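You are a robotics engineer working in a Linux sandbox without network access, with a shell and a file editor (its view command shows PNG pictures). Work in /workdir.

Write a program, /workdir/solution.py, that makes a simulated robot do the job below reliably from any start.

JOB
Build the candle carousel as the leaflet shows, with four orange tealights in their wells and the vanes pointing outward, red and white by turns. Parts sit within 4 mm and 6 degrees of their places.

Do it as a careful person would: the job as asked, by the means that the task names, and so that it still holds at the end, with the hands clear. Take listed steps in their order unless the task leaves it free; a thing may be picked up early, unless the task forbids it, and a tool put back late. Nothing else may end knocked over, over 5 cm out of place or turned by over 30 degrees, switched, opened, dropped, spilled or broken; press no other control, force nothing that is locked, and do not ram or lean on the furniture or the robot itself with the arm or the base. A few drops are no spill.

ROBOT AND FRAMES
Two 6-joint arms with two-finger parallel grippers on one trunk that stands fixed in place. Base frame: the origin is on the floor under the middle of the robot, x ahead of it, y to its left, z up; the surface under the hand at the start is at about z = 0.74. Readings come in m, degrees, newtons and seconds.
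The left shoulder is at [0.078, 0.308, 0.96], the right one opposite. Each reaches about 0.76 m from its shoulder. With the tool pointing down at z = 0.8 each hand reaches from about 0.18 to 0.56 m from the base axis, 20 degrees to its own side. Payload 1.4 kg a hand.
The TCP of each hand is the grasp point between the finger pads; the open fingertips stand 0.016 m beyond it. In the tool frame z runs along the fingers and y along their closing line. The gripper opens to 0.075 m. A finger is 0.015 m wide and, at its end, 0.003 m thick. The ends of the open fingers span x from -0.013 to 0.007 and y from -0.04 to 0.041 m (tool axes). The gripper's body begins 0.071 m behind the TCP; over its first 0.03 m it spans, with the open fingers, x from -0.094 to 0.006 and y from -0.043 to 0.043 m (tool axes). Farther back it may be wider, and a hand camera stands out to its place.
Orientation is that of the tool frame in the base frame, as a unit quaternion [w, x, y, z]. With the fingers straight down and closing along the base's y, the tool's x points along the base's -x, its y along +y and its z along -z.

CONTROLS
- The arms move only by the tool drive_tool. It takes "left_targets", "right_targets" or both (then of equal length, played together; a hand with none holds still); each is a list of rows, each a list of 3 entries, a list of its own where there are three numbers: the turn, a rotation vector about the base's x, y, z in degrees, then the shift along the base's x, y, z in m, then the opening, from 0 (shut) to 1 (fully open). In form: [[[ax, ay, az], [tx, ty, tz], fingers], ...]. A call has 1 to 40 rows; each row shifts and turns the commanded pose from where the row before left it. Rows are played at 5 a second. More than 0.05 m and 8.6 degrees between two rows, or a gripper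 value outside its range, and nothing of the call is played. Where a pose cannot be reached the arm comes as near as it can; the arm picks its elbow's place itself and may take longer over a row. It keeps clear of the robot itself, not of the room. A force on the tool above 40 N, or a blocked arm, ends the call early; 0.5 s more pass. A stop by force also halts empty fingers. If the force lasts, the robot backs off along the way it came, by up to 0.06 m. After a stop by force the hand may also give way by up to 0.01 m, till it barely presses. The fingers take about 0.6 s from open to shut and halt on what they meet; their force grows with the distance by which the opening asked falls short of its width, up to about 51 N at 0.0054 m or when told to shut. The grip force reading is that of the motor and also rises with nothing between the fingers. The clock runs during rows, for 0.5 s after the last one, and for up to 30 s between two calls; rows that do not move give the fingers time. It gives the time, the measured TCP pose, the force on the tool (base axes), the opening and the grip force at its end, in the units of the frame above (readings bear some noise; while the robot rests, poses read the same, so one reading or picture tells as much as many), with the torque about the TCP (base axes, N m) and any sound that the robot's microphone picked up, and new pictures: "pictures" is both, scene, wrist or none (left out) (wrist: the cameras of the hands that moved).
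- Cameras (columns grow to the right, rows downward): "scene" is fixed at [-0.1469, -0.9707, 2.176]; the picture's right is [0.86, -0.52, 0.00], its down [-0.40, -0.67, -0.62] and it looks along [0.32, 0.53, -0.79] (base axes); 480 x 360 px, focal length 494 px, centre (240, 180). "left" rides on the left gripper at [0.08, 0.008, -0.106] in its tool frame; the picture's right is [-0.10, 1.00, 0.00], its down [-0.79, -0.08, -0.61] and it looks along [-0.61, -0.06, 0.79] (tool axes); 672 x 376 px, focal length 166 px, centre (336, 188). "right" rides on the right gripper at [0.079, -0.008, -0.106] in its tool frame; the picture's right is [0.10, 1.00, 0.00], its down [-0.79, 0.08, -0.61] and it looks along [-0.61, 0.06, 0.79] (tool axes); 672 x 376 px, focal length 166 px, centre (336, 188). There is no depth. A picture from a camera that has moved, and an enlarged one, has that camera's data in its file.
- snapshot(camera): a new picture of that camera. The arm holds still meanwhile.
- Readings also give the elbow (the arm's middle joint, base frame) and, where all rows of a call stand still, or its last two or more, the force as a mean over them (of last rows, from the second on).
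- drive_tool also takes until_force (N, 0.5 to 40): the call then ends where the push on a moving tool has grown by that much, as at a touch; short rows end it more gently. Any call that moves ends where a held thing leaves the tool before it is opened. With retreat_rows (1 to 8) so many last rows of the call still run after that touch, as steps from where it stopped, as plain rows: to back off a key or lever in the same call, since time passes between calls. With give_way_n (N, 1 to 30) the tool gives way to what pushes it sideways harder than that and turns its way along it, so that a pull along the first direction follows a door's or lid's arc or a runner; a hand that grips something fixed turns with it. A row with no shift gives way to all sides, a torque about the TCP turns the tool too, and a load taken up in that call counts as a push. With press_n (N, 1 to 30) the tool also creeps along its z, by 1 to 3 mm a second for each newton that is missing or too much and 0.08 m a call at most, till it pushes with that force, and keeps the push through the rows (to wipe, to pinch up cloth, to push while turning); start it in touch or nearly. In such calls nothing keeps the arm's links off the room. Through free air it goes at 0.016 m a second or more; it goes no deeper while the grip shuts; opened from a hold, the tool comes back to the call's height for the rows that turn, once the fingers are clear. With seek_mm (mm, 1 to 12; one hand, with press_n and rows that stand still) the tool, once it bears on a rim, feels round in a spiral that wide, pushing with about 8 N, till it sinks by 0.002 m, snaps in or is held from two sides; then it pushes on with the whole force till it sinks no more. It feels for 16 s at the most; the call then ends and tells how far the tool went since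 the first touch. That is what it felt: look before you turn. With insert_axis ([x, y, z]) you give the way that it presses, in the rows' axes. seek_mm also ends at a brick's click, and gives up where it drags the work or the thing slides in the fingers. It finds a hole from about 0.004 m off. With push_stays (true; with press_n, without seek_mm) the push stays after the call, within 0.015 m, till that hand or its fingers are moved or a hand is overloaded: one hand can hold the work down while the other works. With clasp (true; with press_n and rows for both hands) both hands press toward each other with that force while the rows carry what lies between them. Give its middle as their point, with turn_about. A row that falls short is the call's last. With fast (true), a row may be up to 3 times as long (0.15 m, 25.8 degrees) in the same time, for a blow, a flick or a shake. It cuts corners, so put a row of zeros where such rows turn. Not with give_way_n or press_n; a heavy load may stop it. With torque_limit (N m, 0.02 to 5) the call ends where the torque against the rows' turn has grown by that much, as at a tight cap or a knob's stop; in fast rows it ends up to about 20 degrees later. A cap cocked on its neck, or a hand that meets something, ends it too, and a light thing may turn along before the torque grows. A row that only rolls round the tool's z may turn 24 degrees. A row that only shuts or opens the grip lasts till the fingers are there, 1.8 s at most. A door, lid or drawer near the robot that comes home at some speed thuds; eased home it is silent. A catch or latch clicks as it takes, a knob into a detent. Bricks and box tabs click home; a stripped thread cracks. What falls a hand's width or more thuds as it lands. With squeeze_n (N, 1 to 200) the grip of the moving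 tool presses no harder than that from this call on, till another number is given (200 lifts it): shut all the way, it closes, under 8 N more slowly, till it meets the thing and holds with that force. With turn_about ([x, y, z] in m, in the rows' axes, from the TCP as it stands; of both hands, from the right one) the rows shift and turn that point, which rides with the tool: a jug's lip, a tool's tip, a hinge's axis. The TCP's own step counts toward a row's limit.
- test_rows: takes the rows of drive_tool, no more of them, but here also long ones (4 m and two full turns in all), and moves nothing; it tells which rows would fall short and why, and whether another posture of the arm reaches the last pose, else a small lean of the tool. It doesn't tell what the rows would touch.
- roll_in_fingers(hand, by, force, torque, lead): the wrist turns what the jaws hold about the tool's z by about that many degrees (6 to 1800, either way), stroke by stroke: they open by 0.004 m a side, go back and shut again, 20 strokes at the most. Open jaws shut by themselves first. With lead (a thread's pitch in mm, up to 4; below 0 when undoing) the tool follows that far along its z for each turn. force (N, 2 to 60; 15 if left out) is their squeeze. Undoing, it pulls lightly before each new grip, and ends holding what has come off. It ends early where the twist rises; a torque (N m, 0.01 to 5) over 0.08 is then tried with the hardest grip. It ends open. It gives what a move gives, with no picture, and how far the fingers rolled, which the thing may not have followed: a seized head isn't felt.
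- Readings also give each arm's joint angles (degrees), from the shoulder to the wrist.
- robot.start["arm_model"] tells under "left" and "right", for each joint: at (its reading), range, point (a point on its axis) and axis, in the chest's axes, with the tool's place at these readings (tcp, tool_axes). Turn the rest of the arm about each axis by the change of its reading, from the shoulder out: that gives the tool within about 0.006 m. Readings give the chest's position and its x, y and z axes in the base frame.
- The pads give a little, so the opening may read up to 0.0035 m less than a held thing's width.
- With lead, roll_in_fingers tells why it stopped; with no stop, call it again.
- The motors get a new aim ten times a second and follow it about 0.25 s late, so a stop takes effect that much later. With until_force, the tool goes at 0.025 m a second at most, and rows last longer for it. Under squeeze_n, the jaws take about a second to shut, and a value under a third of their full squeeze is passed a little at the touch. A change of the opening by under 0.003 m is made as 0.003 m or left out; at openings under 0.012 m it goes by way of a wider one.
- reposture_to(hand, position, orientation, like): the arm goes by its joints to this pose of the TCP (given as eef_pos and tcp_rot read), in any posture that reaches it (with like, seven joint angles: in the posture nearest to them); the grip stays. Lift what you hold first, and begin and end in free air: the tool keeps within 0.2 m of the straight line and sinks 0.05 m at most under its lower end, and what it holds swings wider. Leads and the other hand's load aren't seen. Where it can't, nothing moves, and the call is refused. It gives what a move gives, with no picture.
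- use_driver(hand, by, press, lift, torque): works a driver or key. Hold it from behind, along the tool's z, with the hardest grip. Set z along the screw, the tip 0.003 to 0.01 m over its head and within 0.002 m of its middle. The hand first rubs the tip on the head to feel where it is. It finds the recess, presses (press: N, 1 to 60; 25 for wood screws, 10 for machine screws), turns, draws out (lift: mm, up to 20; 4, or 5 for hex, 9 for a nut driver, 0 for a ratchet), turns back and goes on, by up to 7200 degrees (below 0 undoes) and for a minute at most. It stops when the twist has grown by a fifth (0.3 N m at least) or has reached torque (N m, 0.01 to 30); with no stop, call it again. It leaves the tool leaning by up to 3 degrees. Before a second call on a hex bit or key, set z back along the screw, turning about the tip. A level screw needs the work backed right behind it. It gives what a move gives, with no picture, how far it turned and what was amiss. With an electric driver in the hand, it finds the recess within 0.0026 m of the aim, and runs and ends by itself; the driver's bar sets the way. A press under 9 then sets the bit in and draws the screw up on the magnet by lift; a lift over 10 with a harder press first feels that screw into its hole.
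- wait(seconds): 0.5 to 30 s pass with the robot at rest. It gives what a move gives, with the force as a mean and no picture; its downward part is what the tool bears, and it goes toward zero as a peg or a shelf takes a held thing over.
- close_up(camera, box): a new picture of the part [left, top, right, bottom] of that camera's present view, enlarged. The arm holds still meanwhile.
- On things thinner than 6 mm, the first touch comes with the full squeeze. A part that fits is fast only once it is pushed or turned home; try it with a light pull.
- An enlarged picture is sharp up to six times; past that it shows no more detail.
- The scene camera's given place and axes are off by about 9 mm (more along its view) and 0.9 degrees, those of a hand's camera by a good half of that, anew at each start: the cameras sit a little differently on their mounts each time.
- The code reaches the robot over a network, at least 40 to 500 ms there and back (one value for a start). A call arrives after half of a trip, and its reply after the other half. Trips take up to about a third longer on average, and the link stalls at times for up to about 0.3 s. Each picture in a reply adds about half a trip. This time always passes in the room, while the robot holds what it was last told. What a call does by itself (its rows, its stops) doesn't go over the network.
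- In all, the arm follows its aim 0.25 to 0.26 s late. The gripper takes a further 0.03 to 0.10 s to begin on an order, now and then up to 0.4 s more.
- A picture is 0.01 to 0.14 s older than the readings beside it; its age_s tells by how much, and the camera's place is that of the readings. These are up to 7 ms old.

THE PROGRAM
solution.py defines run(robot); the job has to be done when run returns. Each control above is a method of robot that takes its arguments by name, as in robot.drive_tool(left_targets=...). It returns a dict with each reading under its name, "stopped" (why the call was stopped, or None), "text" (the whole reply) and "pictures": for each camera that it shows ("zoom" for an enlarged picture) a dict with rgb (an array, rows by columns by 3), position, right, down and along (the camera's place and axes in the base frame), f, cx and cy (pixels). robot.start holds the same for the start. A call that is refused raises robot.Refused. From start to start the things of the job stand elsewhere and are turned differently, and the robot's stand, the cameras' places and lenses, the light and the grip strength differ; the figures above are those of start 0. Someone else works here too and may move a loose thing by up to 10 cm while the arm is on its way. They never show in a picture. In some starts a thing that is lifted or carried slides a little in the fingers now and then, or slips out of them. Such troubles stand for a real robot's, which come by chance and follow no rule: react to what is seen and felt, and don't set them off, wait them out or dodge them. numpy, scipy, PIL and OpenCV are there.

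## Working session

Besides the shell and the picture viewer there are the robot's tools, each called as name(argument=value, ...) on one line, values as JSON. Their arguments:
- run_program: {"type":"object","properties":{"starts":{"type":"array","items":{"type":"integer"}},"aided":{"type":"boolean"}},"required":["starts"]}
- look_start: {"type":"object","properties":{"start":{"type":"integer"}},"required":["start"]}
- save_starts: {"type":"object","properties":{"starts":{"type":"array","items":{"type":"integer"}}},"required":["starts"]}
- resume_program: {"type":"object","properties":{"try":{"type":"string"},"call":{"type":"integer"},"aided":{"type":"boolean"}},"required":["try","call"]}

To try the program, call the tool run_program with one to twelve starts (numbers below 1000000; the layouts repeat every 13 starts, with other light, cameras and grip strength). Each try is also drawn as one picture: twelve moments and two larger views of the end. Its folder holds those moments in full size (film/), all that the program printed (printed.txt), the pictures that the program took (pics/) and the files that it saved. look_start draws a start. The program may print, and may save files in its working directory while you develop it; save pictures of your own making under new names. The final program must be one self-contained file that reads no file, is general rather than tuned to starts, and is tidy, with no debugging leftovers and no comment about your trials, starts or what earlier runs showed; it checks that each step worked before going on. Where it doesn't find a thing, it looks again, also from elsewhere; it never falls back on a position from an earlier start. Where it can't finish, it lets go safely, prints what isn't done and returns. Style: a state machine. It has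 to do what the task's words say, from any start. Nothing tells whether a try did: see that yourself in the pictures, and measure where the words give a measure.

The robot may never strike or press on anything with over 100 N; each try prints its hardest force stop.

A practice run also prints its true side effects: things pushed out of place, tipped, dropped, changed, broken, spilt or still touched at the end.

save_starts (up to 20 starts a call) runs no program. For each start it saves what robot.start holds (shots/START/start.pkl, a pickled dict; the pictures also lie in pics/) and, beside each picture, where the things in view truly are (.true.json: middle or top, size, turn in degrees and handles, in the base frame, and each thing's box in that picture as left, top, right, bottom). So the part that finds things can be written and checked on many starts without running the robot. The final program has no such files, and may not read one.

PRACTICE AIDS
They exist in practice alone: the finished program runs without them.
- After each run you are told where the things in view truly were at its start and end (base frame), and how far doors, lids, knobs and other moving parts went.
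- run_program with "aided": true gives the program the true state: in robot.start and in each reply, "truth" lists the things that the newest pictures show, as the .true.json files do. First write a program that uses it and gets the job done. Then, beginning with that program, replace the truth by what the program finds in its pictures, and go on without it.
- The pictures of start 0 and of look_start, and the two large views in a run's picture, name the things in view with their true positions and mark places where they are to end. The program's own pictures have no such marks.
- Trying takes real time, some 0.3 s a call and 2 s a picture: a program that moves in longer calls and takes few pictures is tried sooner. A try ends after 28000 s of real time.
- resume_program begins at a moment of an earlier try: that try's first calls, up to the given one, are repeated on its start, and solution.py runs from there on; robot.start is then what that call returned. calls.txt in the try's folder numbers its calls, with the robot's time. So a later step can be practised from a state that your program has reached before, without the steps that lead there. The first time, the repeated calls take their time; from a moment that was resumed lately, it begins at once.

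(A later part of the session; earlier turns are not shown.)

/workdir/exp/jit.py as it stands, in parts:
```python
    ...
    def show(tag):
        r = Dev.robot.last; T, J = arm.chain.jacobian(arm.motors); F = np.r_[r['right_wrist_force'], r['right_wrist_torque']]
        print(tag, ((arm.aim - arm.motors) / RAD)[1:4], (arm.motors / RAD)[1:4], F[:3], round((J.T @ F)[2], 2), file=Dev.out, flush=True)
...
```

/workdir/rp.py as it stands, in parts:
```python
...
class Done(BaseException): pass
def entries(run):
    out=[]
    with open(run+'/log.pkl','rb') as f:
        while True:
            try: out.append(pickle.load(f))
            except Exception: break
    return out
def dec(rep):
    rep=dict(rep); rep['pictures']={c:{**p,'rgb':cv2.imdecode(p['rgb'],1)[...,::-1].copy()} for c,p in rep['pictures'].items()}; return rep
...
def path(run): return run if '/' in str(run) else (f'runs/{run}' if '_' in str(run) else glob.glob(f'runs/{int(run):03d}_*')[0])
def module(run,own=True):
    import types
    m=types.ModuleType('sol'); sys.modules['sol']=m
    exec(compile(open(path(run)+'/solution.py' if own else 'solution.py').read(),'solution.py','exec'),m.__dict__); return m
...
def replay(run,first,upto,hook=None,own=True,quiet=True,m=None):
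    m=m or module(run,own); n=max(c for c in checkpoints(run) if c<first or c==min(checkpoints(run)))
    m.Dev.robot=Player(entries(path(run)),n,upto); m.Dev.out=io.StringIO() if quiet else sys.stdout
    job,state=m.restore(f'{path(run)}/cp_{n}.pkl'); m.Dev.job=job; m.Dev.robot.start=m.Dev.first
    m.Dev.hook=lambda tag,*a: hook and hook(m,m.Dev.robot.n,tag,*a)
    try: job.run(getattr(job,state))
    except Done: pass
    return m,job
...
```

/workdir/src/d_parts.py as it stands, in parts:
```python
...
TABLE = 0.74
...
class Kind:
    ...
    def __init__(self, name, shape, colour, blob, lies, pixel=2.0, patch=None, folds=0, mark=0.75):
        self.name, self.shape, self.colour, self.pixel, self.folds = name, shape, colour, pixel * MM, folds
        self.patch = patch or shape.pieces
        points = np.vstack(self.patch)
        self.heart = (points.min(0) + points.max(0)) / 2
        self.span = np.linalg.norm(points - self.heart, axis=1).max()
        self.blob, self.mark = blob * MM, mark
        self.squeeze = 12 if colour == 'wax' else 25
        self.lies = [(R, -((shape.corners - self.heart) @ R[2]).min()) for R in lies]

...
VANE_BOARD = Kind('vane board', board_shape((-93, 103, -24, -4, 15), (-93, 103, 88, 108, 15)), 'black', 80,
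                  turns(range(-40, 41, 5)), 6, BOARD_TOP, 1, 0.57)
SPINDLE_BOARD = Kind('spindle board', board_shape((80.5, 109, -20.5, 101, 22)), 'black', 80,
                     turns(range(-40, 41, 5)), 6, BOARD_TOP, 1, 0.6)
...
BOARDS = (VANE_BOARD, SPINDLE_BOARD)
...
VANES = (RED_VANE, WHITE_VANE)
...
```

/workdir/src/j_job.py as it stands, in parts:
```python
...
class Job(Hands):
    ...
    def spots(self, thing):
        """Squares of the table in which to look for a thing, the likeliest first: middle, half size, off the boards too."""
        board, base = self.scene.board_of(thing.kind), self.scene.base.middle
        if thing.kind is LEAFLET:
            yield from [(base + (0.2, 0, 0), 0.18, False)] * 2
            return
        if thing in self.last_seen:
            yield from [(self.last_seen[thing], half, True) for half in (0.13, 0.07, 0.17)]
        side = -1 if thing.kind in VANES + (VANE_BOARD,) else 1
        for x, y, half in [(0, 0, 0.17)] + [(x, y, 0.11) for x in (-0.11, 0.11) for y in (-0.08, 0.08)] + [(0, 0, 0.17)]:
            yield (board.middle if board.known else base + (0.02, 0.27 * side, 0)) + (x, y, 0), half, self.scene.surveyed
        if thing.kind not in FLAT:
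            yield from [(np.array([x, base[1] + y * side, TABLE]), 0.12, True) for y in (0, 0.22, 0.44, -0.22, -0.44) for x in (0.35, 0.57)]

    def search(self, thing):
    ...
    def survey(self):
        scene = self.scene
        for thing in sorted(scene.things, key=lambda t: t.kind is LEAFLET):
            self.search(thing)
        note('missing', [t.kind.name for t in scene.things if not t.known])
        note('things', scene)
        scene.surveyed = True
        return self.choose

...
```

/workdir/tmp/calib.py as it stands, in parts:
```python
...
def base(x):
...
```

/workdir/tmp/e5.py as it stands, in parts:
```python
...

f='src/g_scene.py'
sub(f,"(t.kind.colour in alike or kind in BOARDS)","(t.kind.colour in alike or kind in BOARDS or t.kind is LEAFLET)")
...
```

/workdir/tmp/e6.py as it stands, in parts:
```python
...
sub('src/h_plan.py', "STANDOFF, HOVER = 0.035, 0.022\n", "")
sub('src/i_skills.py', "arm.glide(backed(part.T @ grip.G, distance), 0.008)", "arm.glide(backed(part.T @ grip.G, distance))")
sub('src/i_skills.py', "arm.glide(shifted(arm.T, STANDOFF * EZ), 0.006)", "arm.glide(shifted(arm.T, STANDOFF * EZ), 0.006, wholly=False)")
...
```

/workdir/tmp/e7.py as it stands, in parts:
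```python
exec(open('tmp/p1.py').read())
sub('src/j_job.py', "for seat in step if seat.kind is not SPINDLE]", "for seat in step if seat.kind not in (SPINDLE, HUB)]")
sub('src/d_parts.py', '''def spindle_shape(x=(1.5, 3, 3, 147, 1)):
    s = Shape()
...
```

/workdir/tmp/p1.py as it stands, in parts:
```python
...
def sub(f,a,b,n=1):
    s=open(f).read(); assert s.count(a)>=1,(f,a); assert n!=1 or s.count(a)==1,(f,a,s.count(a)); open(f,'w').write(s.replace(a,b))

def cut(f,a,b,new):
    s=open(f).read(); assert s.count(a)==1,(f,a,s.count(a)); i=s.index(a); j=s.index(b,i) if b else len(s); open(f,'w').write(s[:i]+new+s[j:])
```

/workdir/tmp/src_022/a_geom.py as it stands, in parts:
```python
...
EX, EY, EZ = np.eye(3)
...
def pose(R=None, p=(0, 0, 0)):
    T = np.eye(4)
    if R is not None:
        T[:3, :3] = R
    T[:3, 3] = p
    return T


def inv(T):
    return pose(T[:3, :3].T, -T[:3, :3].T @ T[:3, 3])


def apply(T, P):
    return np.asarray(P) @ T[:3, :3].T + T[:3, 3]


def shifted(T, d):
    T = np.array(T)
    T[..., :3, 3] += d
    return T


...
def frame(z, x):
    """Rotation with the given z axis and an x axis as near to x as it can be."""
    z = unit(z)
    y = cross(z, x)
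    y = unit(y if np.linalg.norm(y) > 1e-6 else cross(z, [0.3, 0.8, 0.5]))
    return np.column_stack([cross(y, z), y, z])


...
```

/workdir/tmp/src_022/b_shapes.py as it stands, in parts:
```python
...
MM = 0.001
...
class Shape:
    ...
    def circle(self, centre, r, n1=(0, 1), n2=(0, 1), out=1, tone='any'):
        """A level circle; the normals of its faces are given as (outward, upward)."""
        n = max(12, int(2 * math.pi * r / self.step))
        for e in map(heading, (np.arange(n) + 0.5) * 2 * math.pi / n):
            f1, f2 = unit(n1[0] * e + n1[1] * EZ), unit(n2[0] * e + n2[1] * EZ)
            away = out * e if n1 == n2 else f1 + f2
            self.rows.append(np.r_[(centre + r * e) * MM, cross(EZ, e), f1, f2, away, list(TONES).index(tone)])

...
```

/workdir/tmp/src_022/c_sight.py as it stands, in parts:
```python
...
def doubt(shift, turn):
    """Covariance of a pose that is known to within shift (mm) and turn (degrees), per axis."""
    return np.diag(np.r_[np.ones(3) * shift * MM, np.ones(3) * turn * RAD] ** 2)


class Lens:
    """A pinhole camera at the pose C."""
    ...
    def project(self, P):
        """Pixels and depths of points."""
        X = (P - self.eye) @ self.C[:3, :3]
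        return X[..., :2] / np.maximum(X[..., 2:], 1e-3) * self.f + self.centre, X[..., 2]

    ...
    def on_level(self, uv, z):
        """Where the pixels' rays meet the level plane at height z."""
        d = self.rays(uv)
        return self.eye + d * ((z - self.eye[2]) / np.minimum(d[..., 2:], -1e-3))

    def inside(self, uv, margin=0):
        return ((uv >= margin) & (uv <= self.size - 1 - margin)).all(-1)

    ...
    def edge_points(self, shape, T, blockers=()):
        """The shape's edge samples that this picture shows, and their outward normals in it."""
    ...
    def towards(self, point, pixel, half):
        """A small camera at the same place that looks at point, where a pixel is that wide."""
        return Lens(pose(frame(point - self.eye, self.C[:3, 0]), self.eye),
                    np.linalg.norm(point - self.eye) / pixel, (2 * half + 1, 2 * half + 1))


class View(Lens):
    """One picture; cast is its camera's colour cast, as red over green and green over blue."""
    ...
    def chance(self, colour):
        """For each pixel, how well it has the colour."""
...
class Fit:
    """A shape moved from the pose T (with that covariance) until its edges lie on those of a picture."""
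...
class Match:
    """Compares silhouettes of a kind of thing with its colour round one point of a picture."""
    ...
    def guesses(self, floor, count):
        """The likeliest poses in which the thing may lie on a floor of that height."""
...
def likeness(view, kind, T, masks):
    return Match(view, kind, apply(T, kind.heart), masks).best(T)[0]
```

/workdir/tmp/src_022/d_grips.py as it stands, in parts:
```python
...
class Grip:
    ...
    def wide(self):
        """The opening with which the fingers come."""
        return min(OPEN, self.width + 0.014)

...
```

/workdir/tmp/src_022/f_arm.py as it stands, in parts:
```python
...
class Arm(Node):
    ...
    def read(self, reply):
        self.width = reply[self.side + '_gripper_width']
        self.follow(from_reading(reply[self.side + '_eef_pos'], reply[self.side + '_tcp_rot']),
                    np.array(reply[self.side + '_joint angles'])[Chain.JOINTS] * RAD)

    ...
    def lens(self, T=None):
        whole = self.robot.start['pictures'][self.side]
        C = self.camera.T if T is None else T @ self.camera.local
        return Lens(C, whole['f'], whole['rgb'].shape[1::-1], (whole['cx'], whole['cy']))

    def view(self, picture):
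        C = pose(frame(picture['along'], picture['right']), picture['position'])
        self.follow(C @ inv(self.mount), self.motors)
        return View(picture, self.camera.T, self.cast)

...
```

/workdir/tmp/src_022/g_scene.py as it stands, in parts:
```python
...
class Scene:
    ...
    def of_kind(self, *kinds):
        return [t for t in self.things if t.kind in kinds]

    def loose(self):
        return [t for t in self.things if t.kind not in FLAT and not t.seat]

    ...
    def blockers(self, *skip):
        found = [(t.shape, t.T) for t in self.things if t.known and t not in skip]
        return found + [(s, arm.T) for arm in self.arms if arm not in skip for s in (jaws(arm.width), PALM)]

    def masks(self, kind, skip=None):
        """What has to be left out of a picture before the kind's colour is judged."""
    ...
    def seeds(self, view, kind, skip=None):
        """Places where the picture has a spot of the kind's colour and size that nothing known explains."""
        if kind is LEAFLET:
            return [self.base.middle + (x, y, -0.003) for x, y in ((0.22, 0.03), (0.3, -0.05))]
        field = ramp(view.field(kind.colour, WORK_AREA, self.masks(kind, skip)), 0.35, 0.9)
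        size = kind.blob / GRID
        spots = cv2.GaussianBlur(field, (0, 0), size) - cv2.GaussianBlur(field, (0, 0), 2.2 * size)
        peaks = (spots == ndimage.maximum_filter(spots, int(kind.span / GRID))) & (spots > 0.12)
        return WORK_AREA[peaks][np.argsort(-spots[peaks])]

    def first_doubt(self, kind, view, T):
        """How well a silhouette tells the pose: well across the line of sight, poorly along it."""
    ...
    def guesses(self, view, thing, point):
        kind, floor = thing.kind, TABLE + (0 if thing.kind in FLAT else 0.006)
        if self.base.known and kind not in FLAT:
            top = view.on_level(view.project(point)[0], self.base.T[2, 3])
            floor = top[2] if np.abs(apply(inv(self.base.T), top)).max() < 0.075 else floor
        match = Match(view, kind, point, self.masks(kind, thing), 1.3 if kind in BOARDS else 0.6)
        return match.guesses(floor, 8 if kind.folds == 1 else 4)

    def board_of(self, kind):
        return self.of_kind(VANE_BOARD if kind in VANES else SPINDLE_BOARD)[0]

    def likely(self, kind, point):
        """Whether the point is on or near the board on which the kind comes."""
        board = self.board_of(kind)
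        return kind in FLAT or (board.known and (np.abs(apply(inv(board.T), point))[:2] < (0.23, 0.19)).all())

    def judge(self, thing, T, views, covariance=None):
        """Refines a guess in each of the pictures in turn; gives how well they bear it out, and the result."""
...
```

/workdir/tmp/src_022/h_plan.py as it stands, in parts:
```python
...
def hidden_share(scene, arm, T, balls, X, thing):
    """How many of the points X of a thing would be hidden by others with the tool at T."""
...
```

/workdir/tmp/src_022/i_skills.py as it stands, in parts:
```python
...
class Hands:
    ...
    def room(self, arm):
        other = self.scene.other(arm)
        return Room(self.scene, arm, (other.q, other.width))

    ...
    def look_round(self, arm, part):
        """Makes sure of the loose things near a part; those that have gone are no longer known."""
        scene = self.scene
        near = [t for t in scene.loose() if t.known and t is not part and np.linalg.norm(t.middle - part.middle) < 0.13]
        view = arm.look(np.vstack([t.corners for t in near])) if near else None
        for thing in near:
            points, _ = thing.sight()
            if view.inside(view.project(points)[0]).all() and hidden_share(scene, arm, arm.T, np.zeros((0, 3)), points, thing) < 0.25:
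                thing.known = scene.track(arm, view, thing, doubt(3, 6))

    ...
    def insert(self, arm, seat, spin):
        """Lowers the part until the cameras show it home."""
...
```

```bash
cd /workdir && ./py rp.py 023_start4 49,57 raw && sed -n '/^class Match/,$p' src/c_sight.py && sed -n '/^def likeness/,/^class/p' src/c_sight.py && for s in 0 1 3 5 6; do grep "find.*board" runs/023_start$s/notes.txt | cut -c1-60 | tr '\n' '|'; echo; done
```

```text
class Match:
    """Compares silhouettes of a kind of thing with its colour round one point of a picture."""

    def __init__(self, view, kind, point, masks, play=0.0):
        self.kind = kind
        half, self.play = int(1.3 * kind.span / kind.pixel) + 4, int(play * kind.span / kind.pixel)
        self.lens = view.towards(point, kind.pixel, half)
        self.wide = view.towards(point, kind.pixel, half + self.play)
        grid = np.stack(np.meshgrid(*map(np.arange, self.wide.size)), -1)
        self.field = view.field(kind.colour, view.eye + 0.3 * self.wide.rays(grid), masks)

    def best(self, T):
        """The best likeness of the silhouette at T within the play, and the pixel where it is found."""
        mask = self.lens.silhouette(self.kind.patch, T)
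        band = cv2.dilate(mask, np.ones((5, 5), np.uint8)) - mask
        kernel = (mask / (mask.sum() + 1) - band / (band.sum() + 1)).astype(np.float32)
        _, likeness, _, at = cv2.minMaxLoc(cv2.matchTemplate(self.field, kernel, cv2.TM_CCORR))
        return likeness, self.lens.centre + at

    def guesses(self, floor, count):
        """The likeliest poses in which the thing may lie on a floor of that height."""
        found, kind = [], self.kind
        for R, rise in kind.lies:
            likeness, uv = self.best(pose(R, self.lens.on_level(self.lens.centre, floor + rise) - R @ kind.heart))
            found.append((likeness, pose(R, self.wide.on_level(uv, floor + rise) - R @ kind.heart)))
        chosen = []
        for likeness, T in sorted(found, key=lambda f: -f[0])[:12 * count]:
            if likeness > 0.25 and all(kind.turn_between(T, other) > 28 * RAD for other in chosen):
                chosen.append(T)
        return chosen[:count]


def likeness(view, kind, T, masks):
    return Match(view, kind, apply(T, kind.heart), masks).best(T)[0]
def likeness(view, kind, T, masks):
    return Match(view, kind, apply(T, kind.heart), masks).best(T)[0]
47 find vane board 0.21 [ 0.43 -0.39  0.75]|47 find spindle board 0.2 [ 0.44 -0.39  0.75]|49 find vane board 0.15 [ 0.39 -0.38  0.75]|49 find spindle board 0.14 [ 0.39 -0.38  0.75]|51 find vane board 0.28 [ 0.49 -0.35  0.75]|51 find spindle board 0.34 [ 0.49 -0.35  0.75]|53 find vane board 0 None|53 find spindle board 0 None|55 find vane board 0 None|55 find spindle board 0 None|57 find vane board 0.7 [ 0.47 -0.33  0.75]|60 find spindle board 0.78 [0.5  0.21 0.75]|
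48 find vane board 0.33 [ 0.45 -0.37  0.75]|48 find spindle board 0.41 [ 0.45 -0.37  0.75]|50 find vane board 0.54 [ 0.45 -0.36  0.75]|50 find spindle board 0.54 [ 0.45 -0.36  0.75]|52 find vane board 0.28 [ 0.45 -0.33  0.75]|52 find spindle board 0.42 [ 0.45 -0.35  0.75]|54 find vane board 0 None|54 find spindle board 0 None|56 find vane board 0 None|56 find spindle board 0 None|58 find vane board 0.63 [ 0.45 -0.35  0.75]|58 find spindle board 0 None|61 find spindle board 0.8 [0.48 0.2  0.75]|
48 find vane board 0.39 [ 0.48 -0.14  0.75]|48 find spindle board 0.27 [ 0.47 -0.14  0.75]|50 find vane board 0 None|50 find vane board 0 None|50 find spindle board 0 None|50 find spindle board 0 None|52 find vane board 0.21 [ 0.47 -0.14  0.75]|52 find spindle board 0.21 [ 0.47 -0.15  0.75]|54 find vane board 0 None|54 find spindle board 0 None|56 find vane board 0.53 [ 0.5  -0.14  0.75]|56 find spindle board 0.45 [ 0.5  -0.14  0.75]|58 find vane board 0.27 [ 0.55 -0.55  0.75]|58 find vane board 0.66 [ 0.5  -0.14  0.75]|58 find spindle board 0.28 [ 0.77 -0.6   0.75]|61 find spindle board 0.76 [0.5  0.4  0.75]|
47 find vane board 0.69 [ 0.47 -0.24  0.75]|47 find spindle board 0 None|50 find spindle board 0.79 [0.48 0.33 0.75]|
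47 find vane board 0.14 [ 0.11 -0.34  0.75]|47 find vane board 0.45 [ 0.41 -0.27  0.75]|47 find spindle board 0.33 [ 0.12 -0.35  0.75]|47 find spindle board 0.51 [ 0.41 -0.27  0.75]|49 find vane board 0.15 [ 0.13 -0.37  0.75]|49 find spindle board 0.31 [ 0.12 -0.32  0.75]|51 find vane board 0 None|51 find spindle board 0 None|53 find vane board 0.16 [ 0.47 -0.29  0.75]|53 find spindle board 0.23 [ 0.46 -0.28  0.75]|55 find vane board 0.4 [ 0.41 -0.27  0.75]|55 find spindle board 0.39 [ 0.42 -0.27  0.75]|57 find vane board 0.72 [ 0.41 -0.25  0.75]|60 find spindle board 0.5 [0.11 0.19 0.75]|60 find spindle board 0.77 [0.42 0.31 0.75]|
```

View /workdir/tmp/m.png

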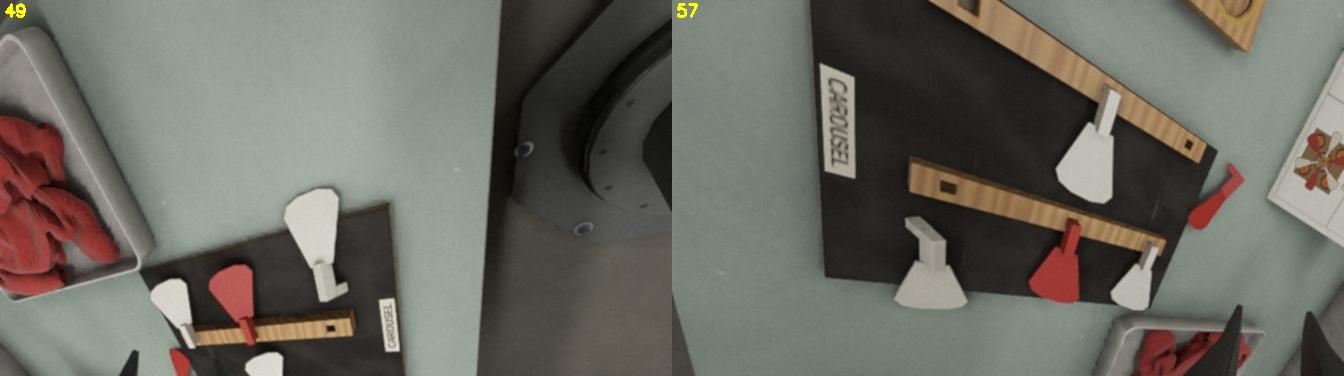

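```bash
cd /workdir && cat > tmp/v2.py <<'EOF'
import sys; sys.path.insert(0,'/workdir')
from rp import *
out=[]
for r,n in [a.split(':') for a in sys.argv[1:]]:
    L={e[0]:e for e in entries(path(r))}; out.append((r+':'+n,list(dec(L[int(n)][3])['pictures'].values())[0]['rgb']))
k=len(out); show([i for n,i in out],1 if k==1 else 2 if k<=6 else 3,0.8 if k<=6 else 0.6,[str(n) for n,i in out])
EOF
./py tmp/v2.py 023_start4:47 023_start0:47 023_start1:48 023_start6:47
```

```text
(no output)
```

View /workdir/tmp/m.png

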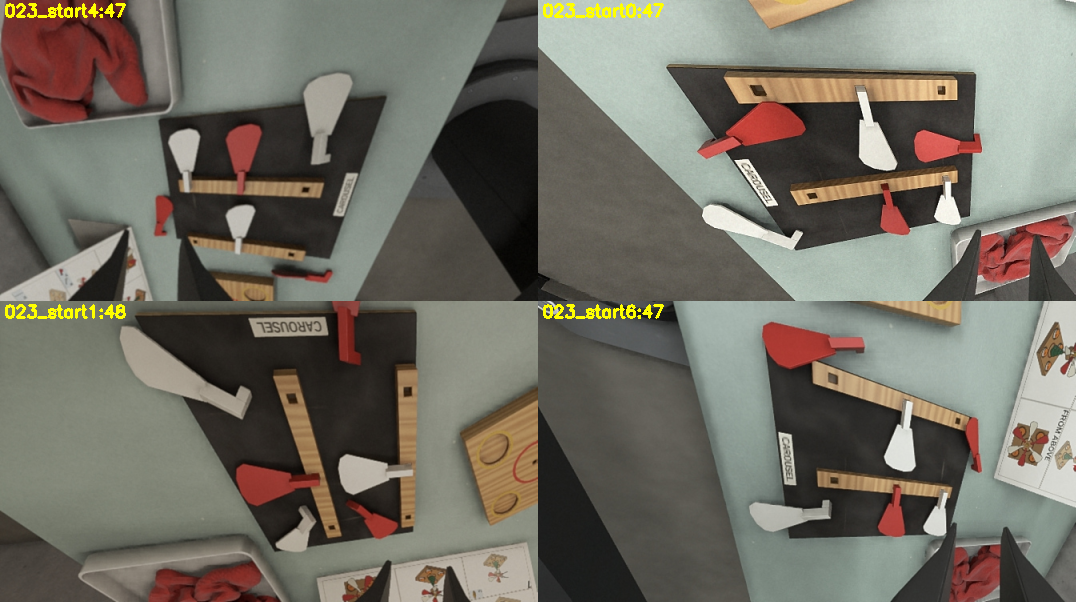

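```bash
cd /workdir && cat > tmp/bb.py <<'EOF'
import sys; sys.path.insert(0,'/workdir')
from rp import *
import copy
ims=[]
for s,n in ((4,47),(0,47),(1,48),(6,47),(3,48),(4,57)):
    run=f'023_start{s}'; got={}
    def hook(m,k,tag,*a):
        if k==n and tag=='find' and not got:
            got['view']=sys._getframe(3).f_locals['view']; raise Done()
    m,job=replay(run,n,n,hook)
    sc=job.scene; view=got['view']; thing=sc.of_kind(m.VANE_BOARD)[0]
    pts=sc.seeds(view,m.VANE_BOARD)
    print(s,n,'seeds',pts[:3].round(2).tolist(),'cast',view.cast)
    im=np.clip(view.rgb,0,255).astype(np.uint8).copy()
    im[...,1]=np.maximum(im[...,1],view.chance('black')*120)
    for T in sc.guesses(view,thing,pts[0])[:2]:
        fit=m.Fit(view,thing.shape,T,sc.first_doubt(thing.kind,view,T),sc.blockers(thing))
        print('   guess',T[:3,3].round(3),round(np.degrees(np.arctan2(T[1,0],T[0,0]))),'like %.2f'%m.likeness(view,thing.kind,T,sc.masks(thing.kind,thing)),'fit',fit.T[:3,3].round(3),round(np.degrees(np.arctan2(fit.T[1,0],fit.T[0,0]))),'sup %.2f like %.2f'%(fit.support,m.likeness(view,thing.kind,fit.T,sc.masks(thing.kind,thing))))
        for TT,c in ((T,(255,0,0)),(fit.T,(255,255,0))):
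            _,P,uv,nn,tone,ol=view.edge_points(thing.shape,TT,[])
            for p in uv: cv2.circle(im,tuple(int(x) for x in p),1,c,-1)
        break
    ims.append(im)
show(ims,2,0.8)
EOF
./py tmp/bb.py; sed -n '/^class Fit/,/^class Match/p' src/c_sight.py
```

```text
4 47 seeds [[0.25, -0.1, 0.76]] cast [0. 0.]
   guess [ 0.46 -0.23  0.75] 0 like 0.08 fit [ 0.46 -0.23  0.75] 1 sup 0.37 like 0.06
0 47 seeds [[0.25, -0.39, 0.76]] cast [ 0.   -0.01]
   guess [ 0.4  -0.28  0.75] 5 like -0.11 fit [ 0.39 -0.27  0.75] 8 sup 0.34 like -0.10
1 48 seeds [[0.41, -0.35, 0.76]] cast [0.05 0.02]
   guess [ 0.45 -0.37  0.75] -5 like 0.34 fit [ 0.45 -0.38  0.75] -2 sup 0.32 like 0.33
6 47 seeds [[0.1, -0.34, 0.76], [0.38, -0.24, 0.76]] cast [-0.02 -0.02]
   guess [ 0.11 -0.34  0.75] -5 like 0.32 fit [ 0.11 -0.34  0.75] -9 sup 0.06 like 0.32
3 48 seeds [[0.34, -0.15, 0.76]] cast [-0.01 -0.  ]
   guess [ 0.47 -0.15  0.75] 0 like 0.34 fit [ 0.48 -0.14  0.75] 1 sup 0.64 like 0.24
4 57 seeds [[0.44, -0.14, 0.76]] cast [0. 0.]
   guess [ 0.46 -0.17  0.75] 0 like 0.47 fit [ 0.46 -0.16  0.75] 0 sup 0.41 like 0.49
class Fit:
    """A shape moved from the pose T (with that covariance) until its edges lie on those of a picture."""

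    def __init__(self, view, shape, T, covariance, blockers=()):
        self.view, self.T, self.covariance = view, T, covariance
        self.support, self.shown = 0.0, 0.0
        middle = apply(T, shape.middle)
        self.range = np.linalg.norm(middle - view.eye)
        scale = view.f / self.range
        across = np.eye(3) - np.outer(*[unit(middle - view.eye)] * 2)
        slack = math.sqrt(np.trace(across @ covariance[:3, :3]) / 2 + np.trace(covariance[3:, 3:]) * shape.radius ** 2 / 4)
        finest = max(2.5, 0.5 * MM * scale)
        reach = np.clip(2.5 * slack * scale, 1.5 * finest, 40)
        shown = view.edge_points(shape, T, blockers)[1]
        size = np.linalg.norm(shown - shown.mean(0), axis=1).mean() if len(shown) > 9 else shape.radius
        self.vague = block_diag(np.outer(*[(middle - view.eye) * (0.001 + shape.vague / size)] * 2), np.zeros((3, 3)))
        prior = block_diag(np.linalg.inv(covariance + self.vague), (0.3 + 0.06 * MM * scale) ** -2)
        grow = 0.0
        for reach in np.geomspace(reach, finest, int(math.log(reach / finest) / 0.6) + 2):
            _, P, uv, n, tone, outline = view.edge_points(shape, self.T, blockers)
            if outline.sum() < 10:
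                return
            offset, strength = view.find_edges(uv, n, tone, reach)
            target = (uv * n).sum(1)[:, None] + offset
            trust = strength ** 2 / (strength + 0.08) / (strength[:, :1] + 1e-6) * np.where(outline, 1.0, 0.5)[:, None]
            density = min(1.0, 120 / len(P), shape.step * MM * scale / 3)
            for spread in np.maximum(reach * np.array([0.7, 0.5, 0.35, 0.25]), 0.6):
                X = apply(self.T, P)
                uv, depth = view.project(X)
                miss = target - ((uv * n).sum(1) + grow * outline)[:, None]
                share = trust / (1 + (miss / spread) ** 2) ** 2
                share *= share / (share.sum(1, keepdims=True) + 1e-9) * density / max(spread, 0.8) ** 2
                g = np.column_stack([n * view.f, -((uv - view.centre) * n).sum(1)]) / depth[:, None] @ view.C[:3, :3].T
                J = np.column_stack([g, np.cross(X - self.T[:3, 3], g), outline])
                info, pull = (J.T * share.sum(1)) @ J, J.T @ (share * miss).sum(1)
                step = np.linalg.solve(info + prior, pull + prior @ np.r_[gap(self.T, T), -grow])
                self.T, grow = nudged(self.T, step), grow + step[6]
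        met = ((np.abs(miss) < 0.48 * finest) & (strength > 0.025)).any(1) & outline
        self.support = met.sum() / outline.sum()
        self.shown = outline.sum() * shape.step * MM / (2 * math.pi * min(shape.radius, 0.035))
        self.weigh(info, pull - info @ step, prior[6, 6], grow, shape)

    def weigh(self, info, pull, stiffness, grow, shape):
        """Sums the picture up as: rows @ (the step from T to the true pose) = values, within noise."""
        lean = info[:6, 6] / (info[6, 6] + stiffness)
        info, pull = info[:6, :6] - np.outer(lean, info[6, :6]), pull[:6] - lean * (pull[6] - stiffness * grow)
        gains, ways = np.linalg.eigh(info)
        root = np.sqrt(np.maximum(gains, 1e-3))
        self.rows = root[:, None] * ways.T
        self.values = ways.T @ pull / root * (gains > 1)
        lever = carry(self.T[:3, 3] - apply(self.T, shape.middle))
        flaw = doubt(0.08, 0.1 + 0.1 * MM / shape.radius / RAD) + self.vague
        self.noise = np.eye(6) + self.rows @ lever @ flaw @ lever.T @ self.rows.T
        gain = self.covariance @ self.rows.T @ np.linalg.inv(self.rows @ self.covariance @ self.rows.T + self.noise)
        self.covariance = self.covariance - gain @ self.rows @ self.covariance


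class Match:
```

View /workdir/tmp/m.png

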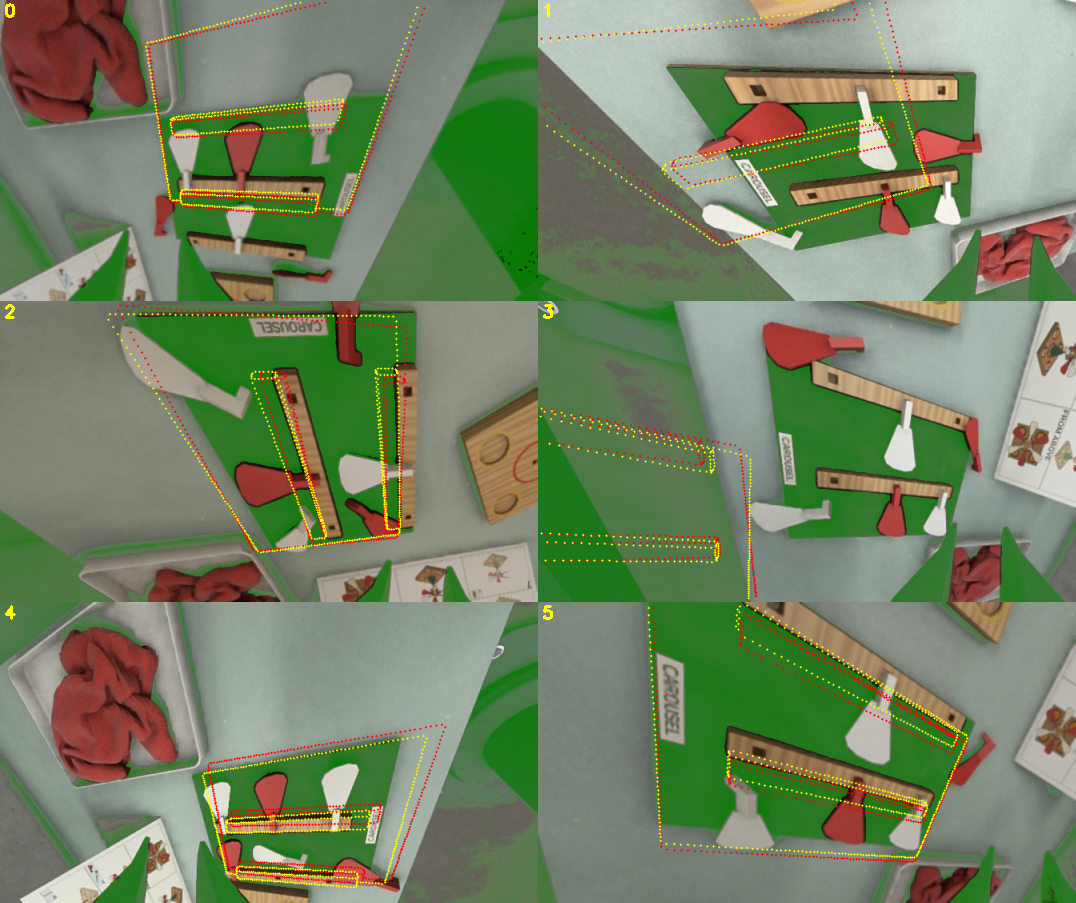

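```bash
cd /workdir && sed -n '/^class Lens/,/^class View/p' src/c_sight.py
```

```text
class Lens:
    """A pinhole camera at the pose C."""

    def __init__(self, C, f, size, centre=None):
        self.C, self.f, self.size = C, f, np.array(size)
        self.centre = (self.size / 2 if centre is None else np.array(centre)) - 0.5

    @property
    def eye(self):
        return self.C[:3, 3]

    def project(self, P):
        """Pixels and depths of points."""
        X = (P - self.eye) @ self.C[:3, :3]
        return X[..., :2] / np.maximum(X[..., 2:], 1e-3) * self.f + self.centre, X[..., 2]

    def rays(self, uv):
        xy = (np.asarray(uv, float) - self.centre) / self.f
        return unit(np.concatenate([xy, np.ones(xy.shape[:-1] + (1,))], -1) @ self.C[:3, :3].T)

    def on_level(self, uv, z):
        """Where the pixels' rays meet the level plane at height z."""
        d = self.rays(uv)
        return self.eye + d * ((z - self.eye[2]) / np.minimum(d[..., 2:], -1e-3))

    def inside(self, uv, margin=0):
        return ((uv >= margin) & (uv <= self.size - 1 - margin)).all(-1)

    def silhouette(self, pieces, T):
        mask = np.zeros(self.size[::-1], np.uint8)
        for corners in pieces:
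            uv, depth = self.project(apply(T, corners))
            if depth.min() > 0.004:
                cv2.fillConvexPoly(mask, cv2.convexHull((np.clip(uv, -2e4, 2e4) * 8).astype(np.int32)), 1, shift=3)
        return mask

    def edge_points(self, shape, T, blockers=()):
        """The shape's edge samples that this picture shows, and their outward normals in it."""
        eye = apply(inv(T), self.eye)
        P, along, out, tone, facing, outline = shape.edges(eye)
        X = apply(T, P)
        uv, depth = self.project(X)
        index = np.flatnonzero(facing & (depth > 0.02) & self.inside(uv, 3))
        index = index[~shape.hides(P[index], eye)]
        for other, B in blockers:
            B = inv(B)
            index = index[~other.hides(apply(B, X[index]), apply(B, self.eye), 0.6 * MM)]
        t = self.project(apply(T, P[index] + 1e-4 * along[index]))[0] - uv[index]
        broadside = np.linalg.norm(t, axis=1) * depth[index] / self.f > 2e-5
        index, t = index[broadside], unit(t[broadside])
        n = np.column_stack([t[:, 1], -t[:, 0]])
        away = self.project(apply(T, P[index] + 1e-4 * out[index]))[0] - uv[index]
        n *= np.where((n * away).sum(1) < 0, -1, 1)[:, None]
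        return index, P[index], uv[index], n, tone[index], outline[index]

    def towards(self, point, pixel, half):
        """A small camera at the same place that looks at point, where a pixel is that wide."""
        return Lens(pose(frame(point - self.eye, self.C[:3, 0]), self.eye),
                    np.linalg.norm(point - self.eye) / pixel, (2 * half + 1, 2 * half + 1))


class View(Lens):
```

```bash
cd /workdir && cat > tmp/e8.py <<'EOF'
exec(open('tmp/p1.py').read())
cut('src/c_sight.py', '    def towards(self, point, pixel, half):', '\n\nclass View(Lens)', '''    def towards(self, point, pixel, half, plumb=False):
        """A small camera at the same place with the point in its middle, where a pixel is that wide.
        If it is plumb, it shows level things undistorted."""
        C = pose(frame(-EZ, EX) if plumb else frame(point - self.eye, self.C[:3, 0]), self.eye)
        X = apply(inv(C), point)
        return Lens(C, X[2] / pixel, (2 * half + 1, 2 * half + 1), half + 0.5 - X[:2] / pixel)
''')
sub('src/c_sight.py', '''        half, self.play = int(1.3 * kind.span / kind.pixel) + 4, int(play * kind.span / kind.pixel)
        self.lens = view.towards(point, kind.pixel, half)
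        self.wide = view.towards(point, kind.pixel, half + self.play)
''', '''        half, play = int(1.3 * kind.span / kind.pixel) + 4, int(play * kind.span / kind.pixel)
        self.lens, self.wide = (view.towards(point, kind.pixel, size, kind.level) for size in (half, half + play))
        self.middle = np.array([half, half])
''')
sub('src/c_sight.py', "return likeness, self.lens.centre + at", "return likeness, self.middle + at")
sub('src/c_sight.py', "self.lens.on_level(self.lens.centre, floor + rise)", "self.lens.on_level(self.middle, floor + rise)")
sub('src/d_parts.py', "        self.blob, self.mark = blob * MM, mark\n", "        self.blob, self.mark, self.level = blob * MM, mark, np.ptp(points[:, 2]) < 0.1 * self.span or name == 'base'\n")
sub('src/g_scene.py', '''            return [self.base.middle + (x, y, -0.003) for x, y in ((0.22, 0.03), (0.3, -0.05))]
''', '''            return [self.base.middle + (x, y, -0.003) for x, y in ((0.22, 0.03), (0.3, -0.05))]
        if kind in BOARDS:
            return [p for p in [self.beside_base(kind)] if view.inside(view.project(p)[0])]
''')
sub('src/g_scene.py', "1.3 if kind in BOARDS else 0.6)", "0.8 if kind in BOARDS else 0.6)")
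sub('src/g_scene.py', '''    def board_of(self, kind):
        return self.of_kind(VANE_BOARD if kind in VANES else SPINDLE_BOARD)[0]
''', '''    def board_of(self, kind):
        return self.of_kind(VANE_BOARD if kind in VANES + (VANE_BOARD,) else SPINDLE_BOARD)[0]

    def beside_base(self, kind):
        """Roughly where the kind's board lies: the vanes come on the right of the base, the other parts on its left."""
        board = self.board_of(kind)
        return board.middle if board.known else self.base.middle + (0, -0.27 if board.kind is VANE_BOARD else 0.29, 0)
''')
sub('src/j_job.py', "        board, base = self.scene.board_of(thing.kind), self.scene.base.middle\n", "        base = self.scene.base.middle\n")
sub('src/j_job.py', "        side = -1 if thing.kind in VANES + (VANE_BOARD,) else 1\n", "")
sub('src/j_job.py', "            yield (board.middle if board.known else base + (0.02, 0.27 * side, 0)) + (x, y, 0), half, self.scene.surveyed\n",
 "            yield self.scene.beside_base(thing.kind) + (x, y, 0), half, self.scene.surveyed\n")
sub('src/j_job.py', '''            yield from [(np.array([x, base[1] + y * side, TABLE]), 0.12, True) for y in (0, 0.22, 0.44, -0.22, -0.44) for x in (0.35, 0.57)]
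''', '''            side = np.sign(self.scene.beside_base(thing.kind)[1] - base[1])
            for y, x in itertools.product((0, 0.22, 0.44, -0.22, -0.44), (0.35, 0.57)):
                yield np.array([x, base[1] + y * side, TABLE]), 0.12, True
''')
sub('src/i_skills.py', "hidden_share(scene, arm, arm.T, np.zeros((0, 3)), points, thing) < 0.25", "hidden_share(scene, arm, arm.T, balls, points, thing) < 0.25")
sub('src/i_skills.py', '''        scene = self.scene
        near = [t for t in scene.loose()''', '''        scene, balls = self.scene, self.room(arm).balls
        near = [t for t in scene.loose()''')
EOF
./py tmp/e8.py && ./py build.py dev && cat > tmp/bb.py <<'EOF'
import sys; sys.path.insert(0,'/workdir')
from rp import *
ims=[]
new=module('023_start0',False)
for s,n,K in ((4,47,0),(0,47,0),(1,48,0),(6,47,0),(3,48,0),(4,57,0),(5,47,0),(4,60,1),(0,60,1),(1,61,1),(3,61,1),(5,50,1),(6,60,1)):
    run=f'023_start{s}'; got={}
    def hook(m,k,tag,*a):
        if k==n and tag=='find' and not got:
            got['view']=sys._getframe(3).f_locals['view']; raise Done()
    m,job=replay(run,n,n,hook)
    sc=job.scene; view=got['view']; kind=[m.VANE_BOARD,m.SPINDLE_BOARD][K]; thing=sc.of_kind(kind)[0]
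    m.Lens.towards=lambda self,*a: new.Lens.towards(self,*a); m.Match=new.Match
    for k in m.INVENTORY: k.level=k in m.FLAT
    p=sc.base.middle+(0,[-0.27,0.29][K],0)
    im=np.clip(view.rgb,0,255).astype(np.uint8).copy()
    for T in new.Match(view,kind,p,sc.masks(kind,thing),0.8).guesses(m.TABLE,3):
        mark,F=sc.judge(thing,T,[view])
        print(s,n,'guess',T[:3,3].round(3),round(np.degrees(np.arctan2(T[1,0],T[0,0]))),'like %.2f'%m.likeness(view,thing.kind,T,sc.masks(thing.kind,thing)),'fit',F[:3,3].round(3),round(np.degrees(np.arctan2(F[1,0],F[0,0]))),'mark %.2f'%mark, 'rel',(F[:3,3]-sc.base.middle).round(2))
        for TT,c in ((T,(255,0,0)),(F,(255,255,0))):
            _,P,uv,nn,tone,ol=view.edge_points(thing.shape,TT,[])
            for p in uv: cv2.circle(im,tuple(int(x) for x in p),1,c,-1)
        break
    ims.append(im)
show(ims[:6],2,0.8)
EOF
./py tmp/bb.py
```

```text
dev 2515 lines
4 47 guess [ 0.46 -0.15  0.75] 0 like 0.54 fit [ 0.46 -0.14  0.75] 1 mark 0.65 rel [-0.01 -0.27 -0.01]
0 47 guess [ 0.47 -0.33  0.75] -5 like 0.47 fit [ 0.47 -0.33  0.75] -2 mark 0.66 rel [-0.01 -0.25 -0.  ]
1 48 guess [ 0.45 -0.36  0.75] -5 like 0.37 fit [ 0.45 -0.35  0.75] -1 mark 0.54 rel [-0.02 -0.28 -0.  ]
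6 47 guess [ 0.41 -0.27  0.75] -5 like 0.51 fit [ 0.41 -0.27  0.75] -1 mark 0.43 rel [ 0.04 -0.28 -0.  ]
3 48 guess [ 0.5  -0.15  0.75] 5 like 0.45 fit [ 0.5  -0.14  0.75] 1 mark 0.59 rel [-0.04 -0.22 -0.  ]
4 57 guess [ 0.46 -0.17  0.75] -5 like 0.43 fit [ 0.46 -0.16  0.75] 0 mark 0.44 rel [-0.01 -0.29 -0.  ]
5 47 guess [ 0.47 -0.24  0.75] 0 like 0.50 fit [ 0.47 -0.24  0.75] 1 mark 0.67 rel [-0.01 -0.26 -0.  ]
4 60 guess [0.45 0.41 0.75] 0 like 0.72 fit [0.46 0.41 0.75] 0 mark 0.84 rel [-0.02  0.28 -0.  ]
0 60 guess [0.5  0.21 0.75] 5 like 0.60 fit [0.5  0.21 0.75] 2 mark 0.77 rel [ 0.02  0.3  -0.  ]
1 61 guess [0.47 0.2  0.75] 0 like 0.64 fit [0.47 0.2  0.75] -1 mark 0.79 rel [ 0.    0.28 -0.  ]
3 61 guess [0.5  0.4  0.75] -5 like 0.61 fit [0.5  0.4  0.75] -3 mark 0.76 rel [-0.04  0.31 -0.  ]
5 50 guess [0.48 0.33 0.75] 10 like 0.69 fit [0.48 0.33 0.75] 10 mark 0.78 rel [ 0.    0.31 -0.01]
6 60 guess [0.42 0.31 0.75] -5 like 0.59 fit [0.42 0.31 0.75] -3 mark 0.74 rel [ 0.05  0.3  -0.  ]
```

```bash
cd /workdir && cat > tmp/bb2.py <<'EOF'
import sys; sys.path.insert(0,'/workdir')
from rp import *
ims=[]
new=module('023_start0',False)
for s,n,K in ((4,47,0),(0,47,0),(1,48,0),(6,47,0),(3,48,0),(4,57,0),(5,47,0),(1,58,0),(6,57,0),(3,58,0),(0,57,0),(4,60,1),(6,60,1)):
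    run=f'023_start{s}'; got={}
    def hook(m,k,tag,*a):
        if k==n and tag=='find' and not got:
            got['view']=sys._getframe(3).f_locals['view']; raise Done()
    m,job=replay(run,n,n,hook)
    sc=job.scene; view=got['view']; kind=[m.VANE_BOARD,m.SPINDLE_BOARD][K]; thing=sc.of_kind(kind)[0]
    m.Lens.towards=lambda self,*a: new.Lens.towards(self,*a); m.Match=new.Match
    for k in m.INVENTORY: k.level=k in m.FLAT
    p=sc.base.middle+(0,[-0.27,0.29][K],0)
    G=new.Match(view,kind,p,sc.masks(kind,thing),0.8).guesses(m.TABLE,3); T=G[0]; out=[]
    for cov in (m.doubt([10,10,2],[.5,.5,4]),m.doubt([14,14,6],[1.2,1.2,4]),m.doubt([20,20,8],[2,2,4])):
        mark,F=sc.judge(thing,T,[view],cov); mark2,F2=sc.judge(thing,F,[view],cov)
        out.append('%.2f %.2f'%(mark,mark2))
    best=max((sc.judge(thing,m.shifted(T,(x,y,0)),[view],m.doubt([12,12,5],[1,1,4])) for x in (-.012,.012) for y in (-.02,0,.02)),key=lambda r:r[0])
    print(s,n,len(G),out,'multi %.2f'%best[0],(best[1][:3,3]-T[:3,3]).round(3)*1000, best[1][:3,2].round(3))
EOF
./py tmp/bb2.py
```

```text
4 47 3 ['0.65 0.65', '0.64 0.64', '0.65 0.64'] multi 0.64 [ 2.  8. -4.] [-0.  0.  1.]
0 47 3 ['0.66 0.66', '0.66 0.66', '0.66 0.66'] multi 0.66 [ 1.  2. -0.] [-0.01 -0.    1.  ]
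1 48 3 ['0.54 0.54', '0.54 0.54', '0.54 0.54'] multi 0.54 [ 1. 10.  1.] [ 0.   -0.01  1.  ]
6 47 3 ['0.43 0.44', '0.43 0.44', '0.66 0.66'] multi 0.66 [-1. 17. -1.] [ 0.   -0.01  1.  ]
3 48 3 ['0.59 0.59', '0.59 0.59', '0.59 0.59'] multi 0.59 [ 0. 11. -1.] [-0.01 -0.01  1.  ]
4 57 3 ['0.44 0.43', '0.43 0.43', '0.46 0.47'] multi 0.62 [ 4. 23. -1.] [ 0.01 -0.01  1.  ]
5 47 3 ['0.67 0.67', '0.67 0.67', '0.68 0.67'] multi 0.68 [-2.  3. -1.] [-0. -0.  1.]
1 58 3 ['0.63 0.63', '0.63 0.63', '0.63 0.63'] multi 0.63 [2. 1. 1.] [-0.  0.  1.]
6 57 3 ['0.70 0.69', '0.70 0.69', '0.69 0.69'] multi 0.70 [2. 7. 1.] [0. 0. 1.]
3 58 3 ['0.64 0.64', '0.64 0.64', '0.64 0.64'] multi 0.64 [-1.  0. -1.] [ 0. -0.  1.]
0 57 3 ['0.67 0.67', '0.67 0.67', '0.67 0.67'] multi 0.67 [-1.  6.  0.] [0. 0. 1.]
4 60 3 ['0.84 0.84', '0.84 0.84', '0.84 0.84'] multi 0.84 [ 5.  1. -0.] [-0.   -0.01  1.  ]
6 60 3 ['0.74 0.74', '0.75 0.74', '0.75 0.74'] multi 0.74 [ 4. -1.  1.] [-0.  0.  1.]
```

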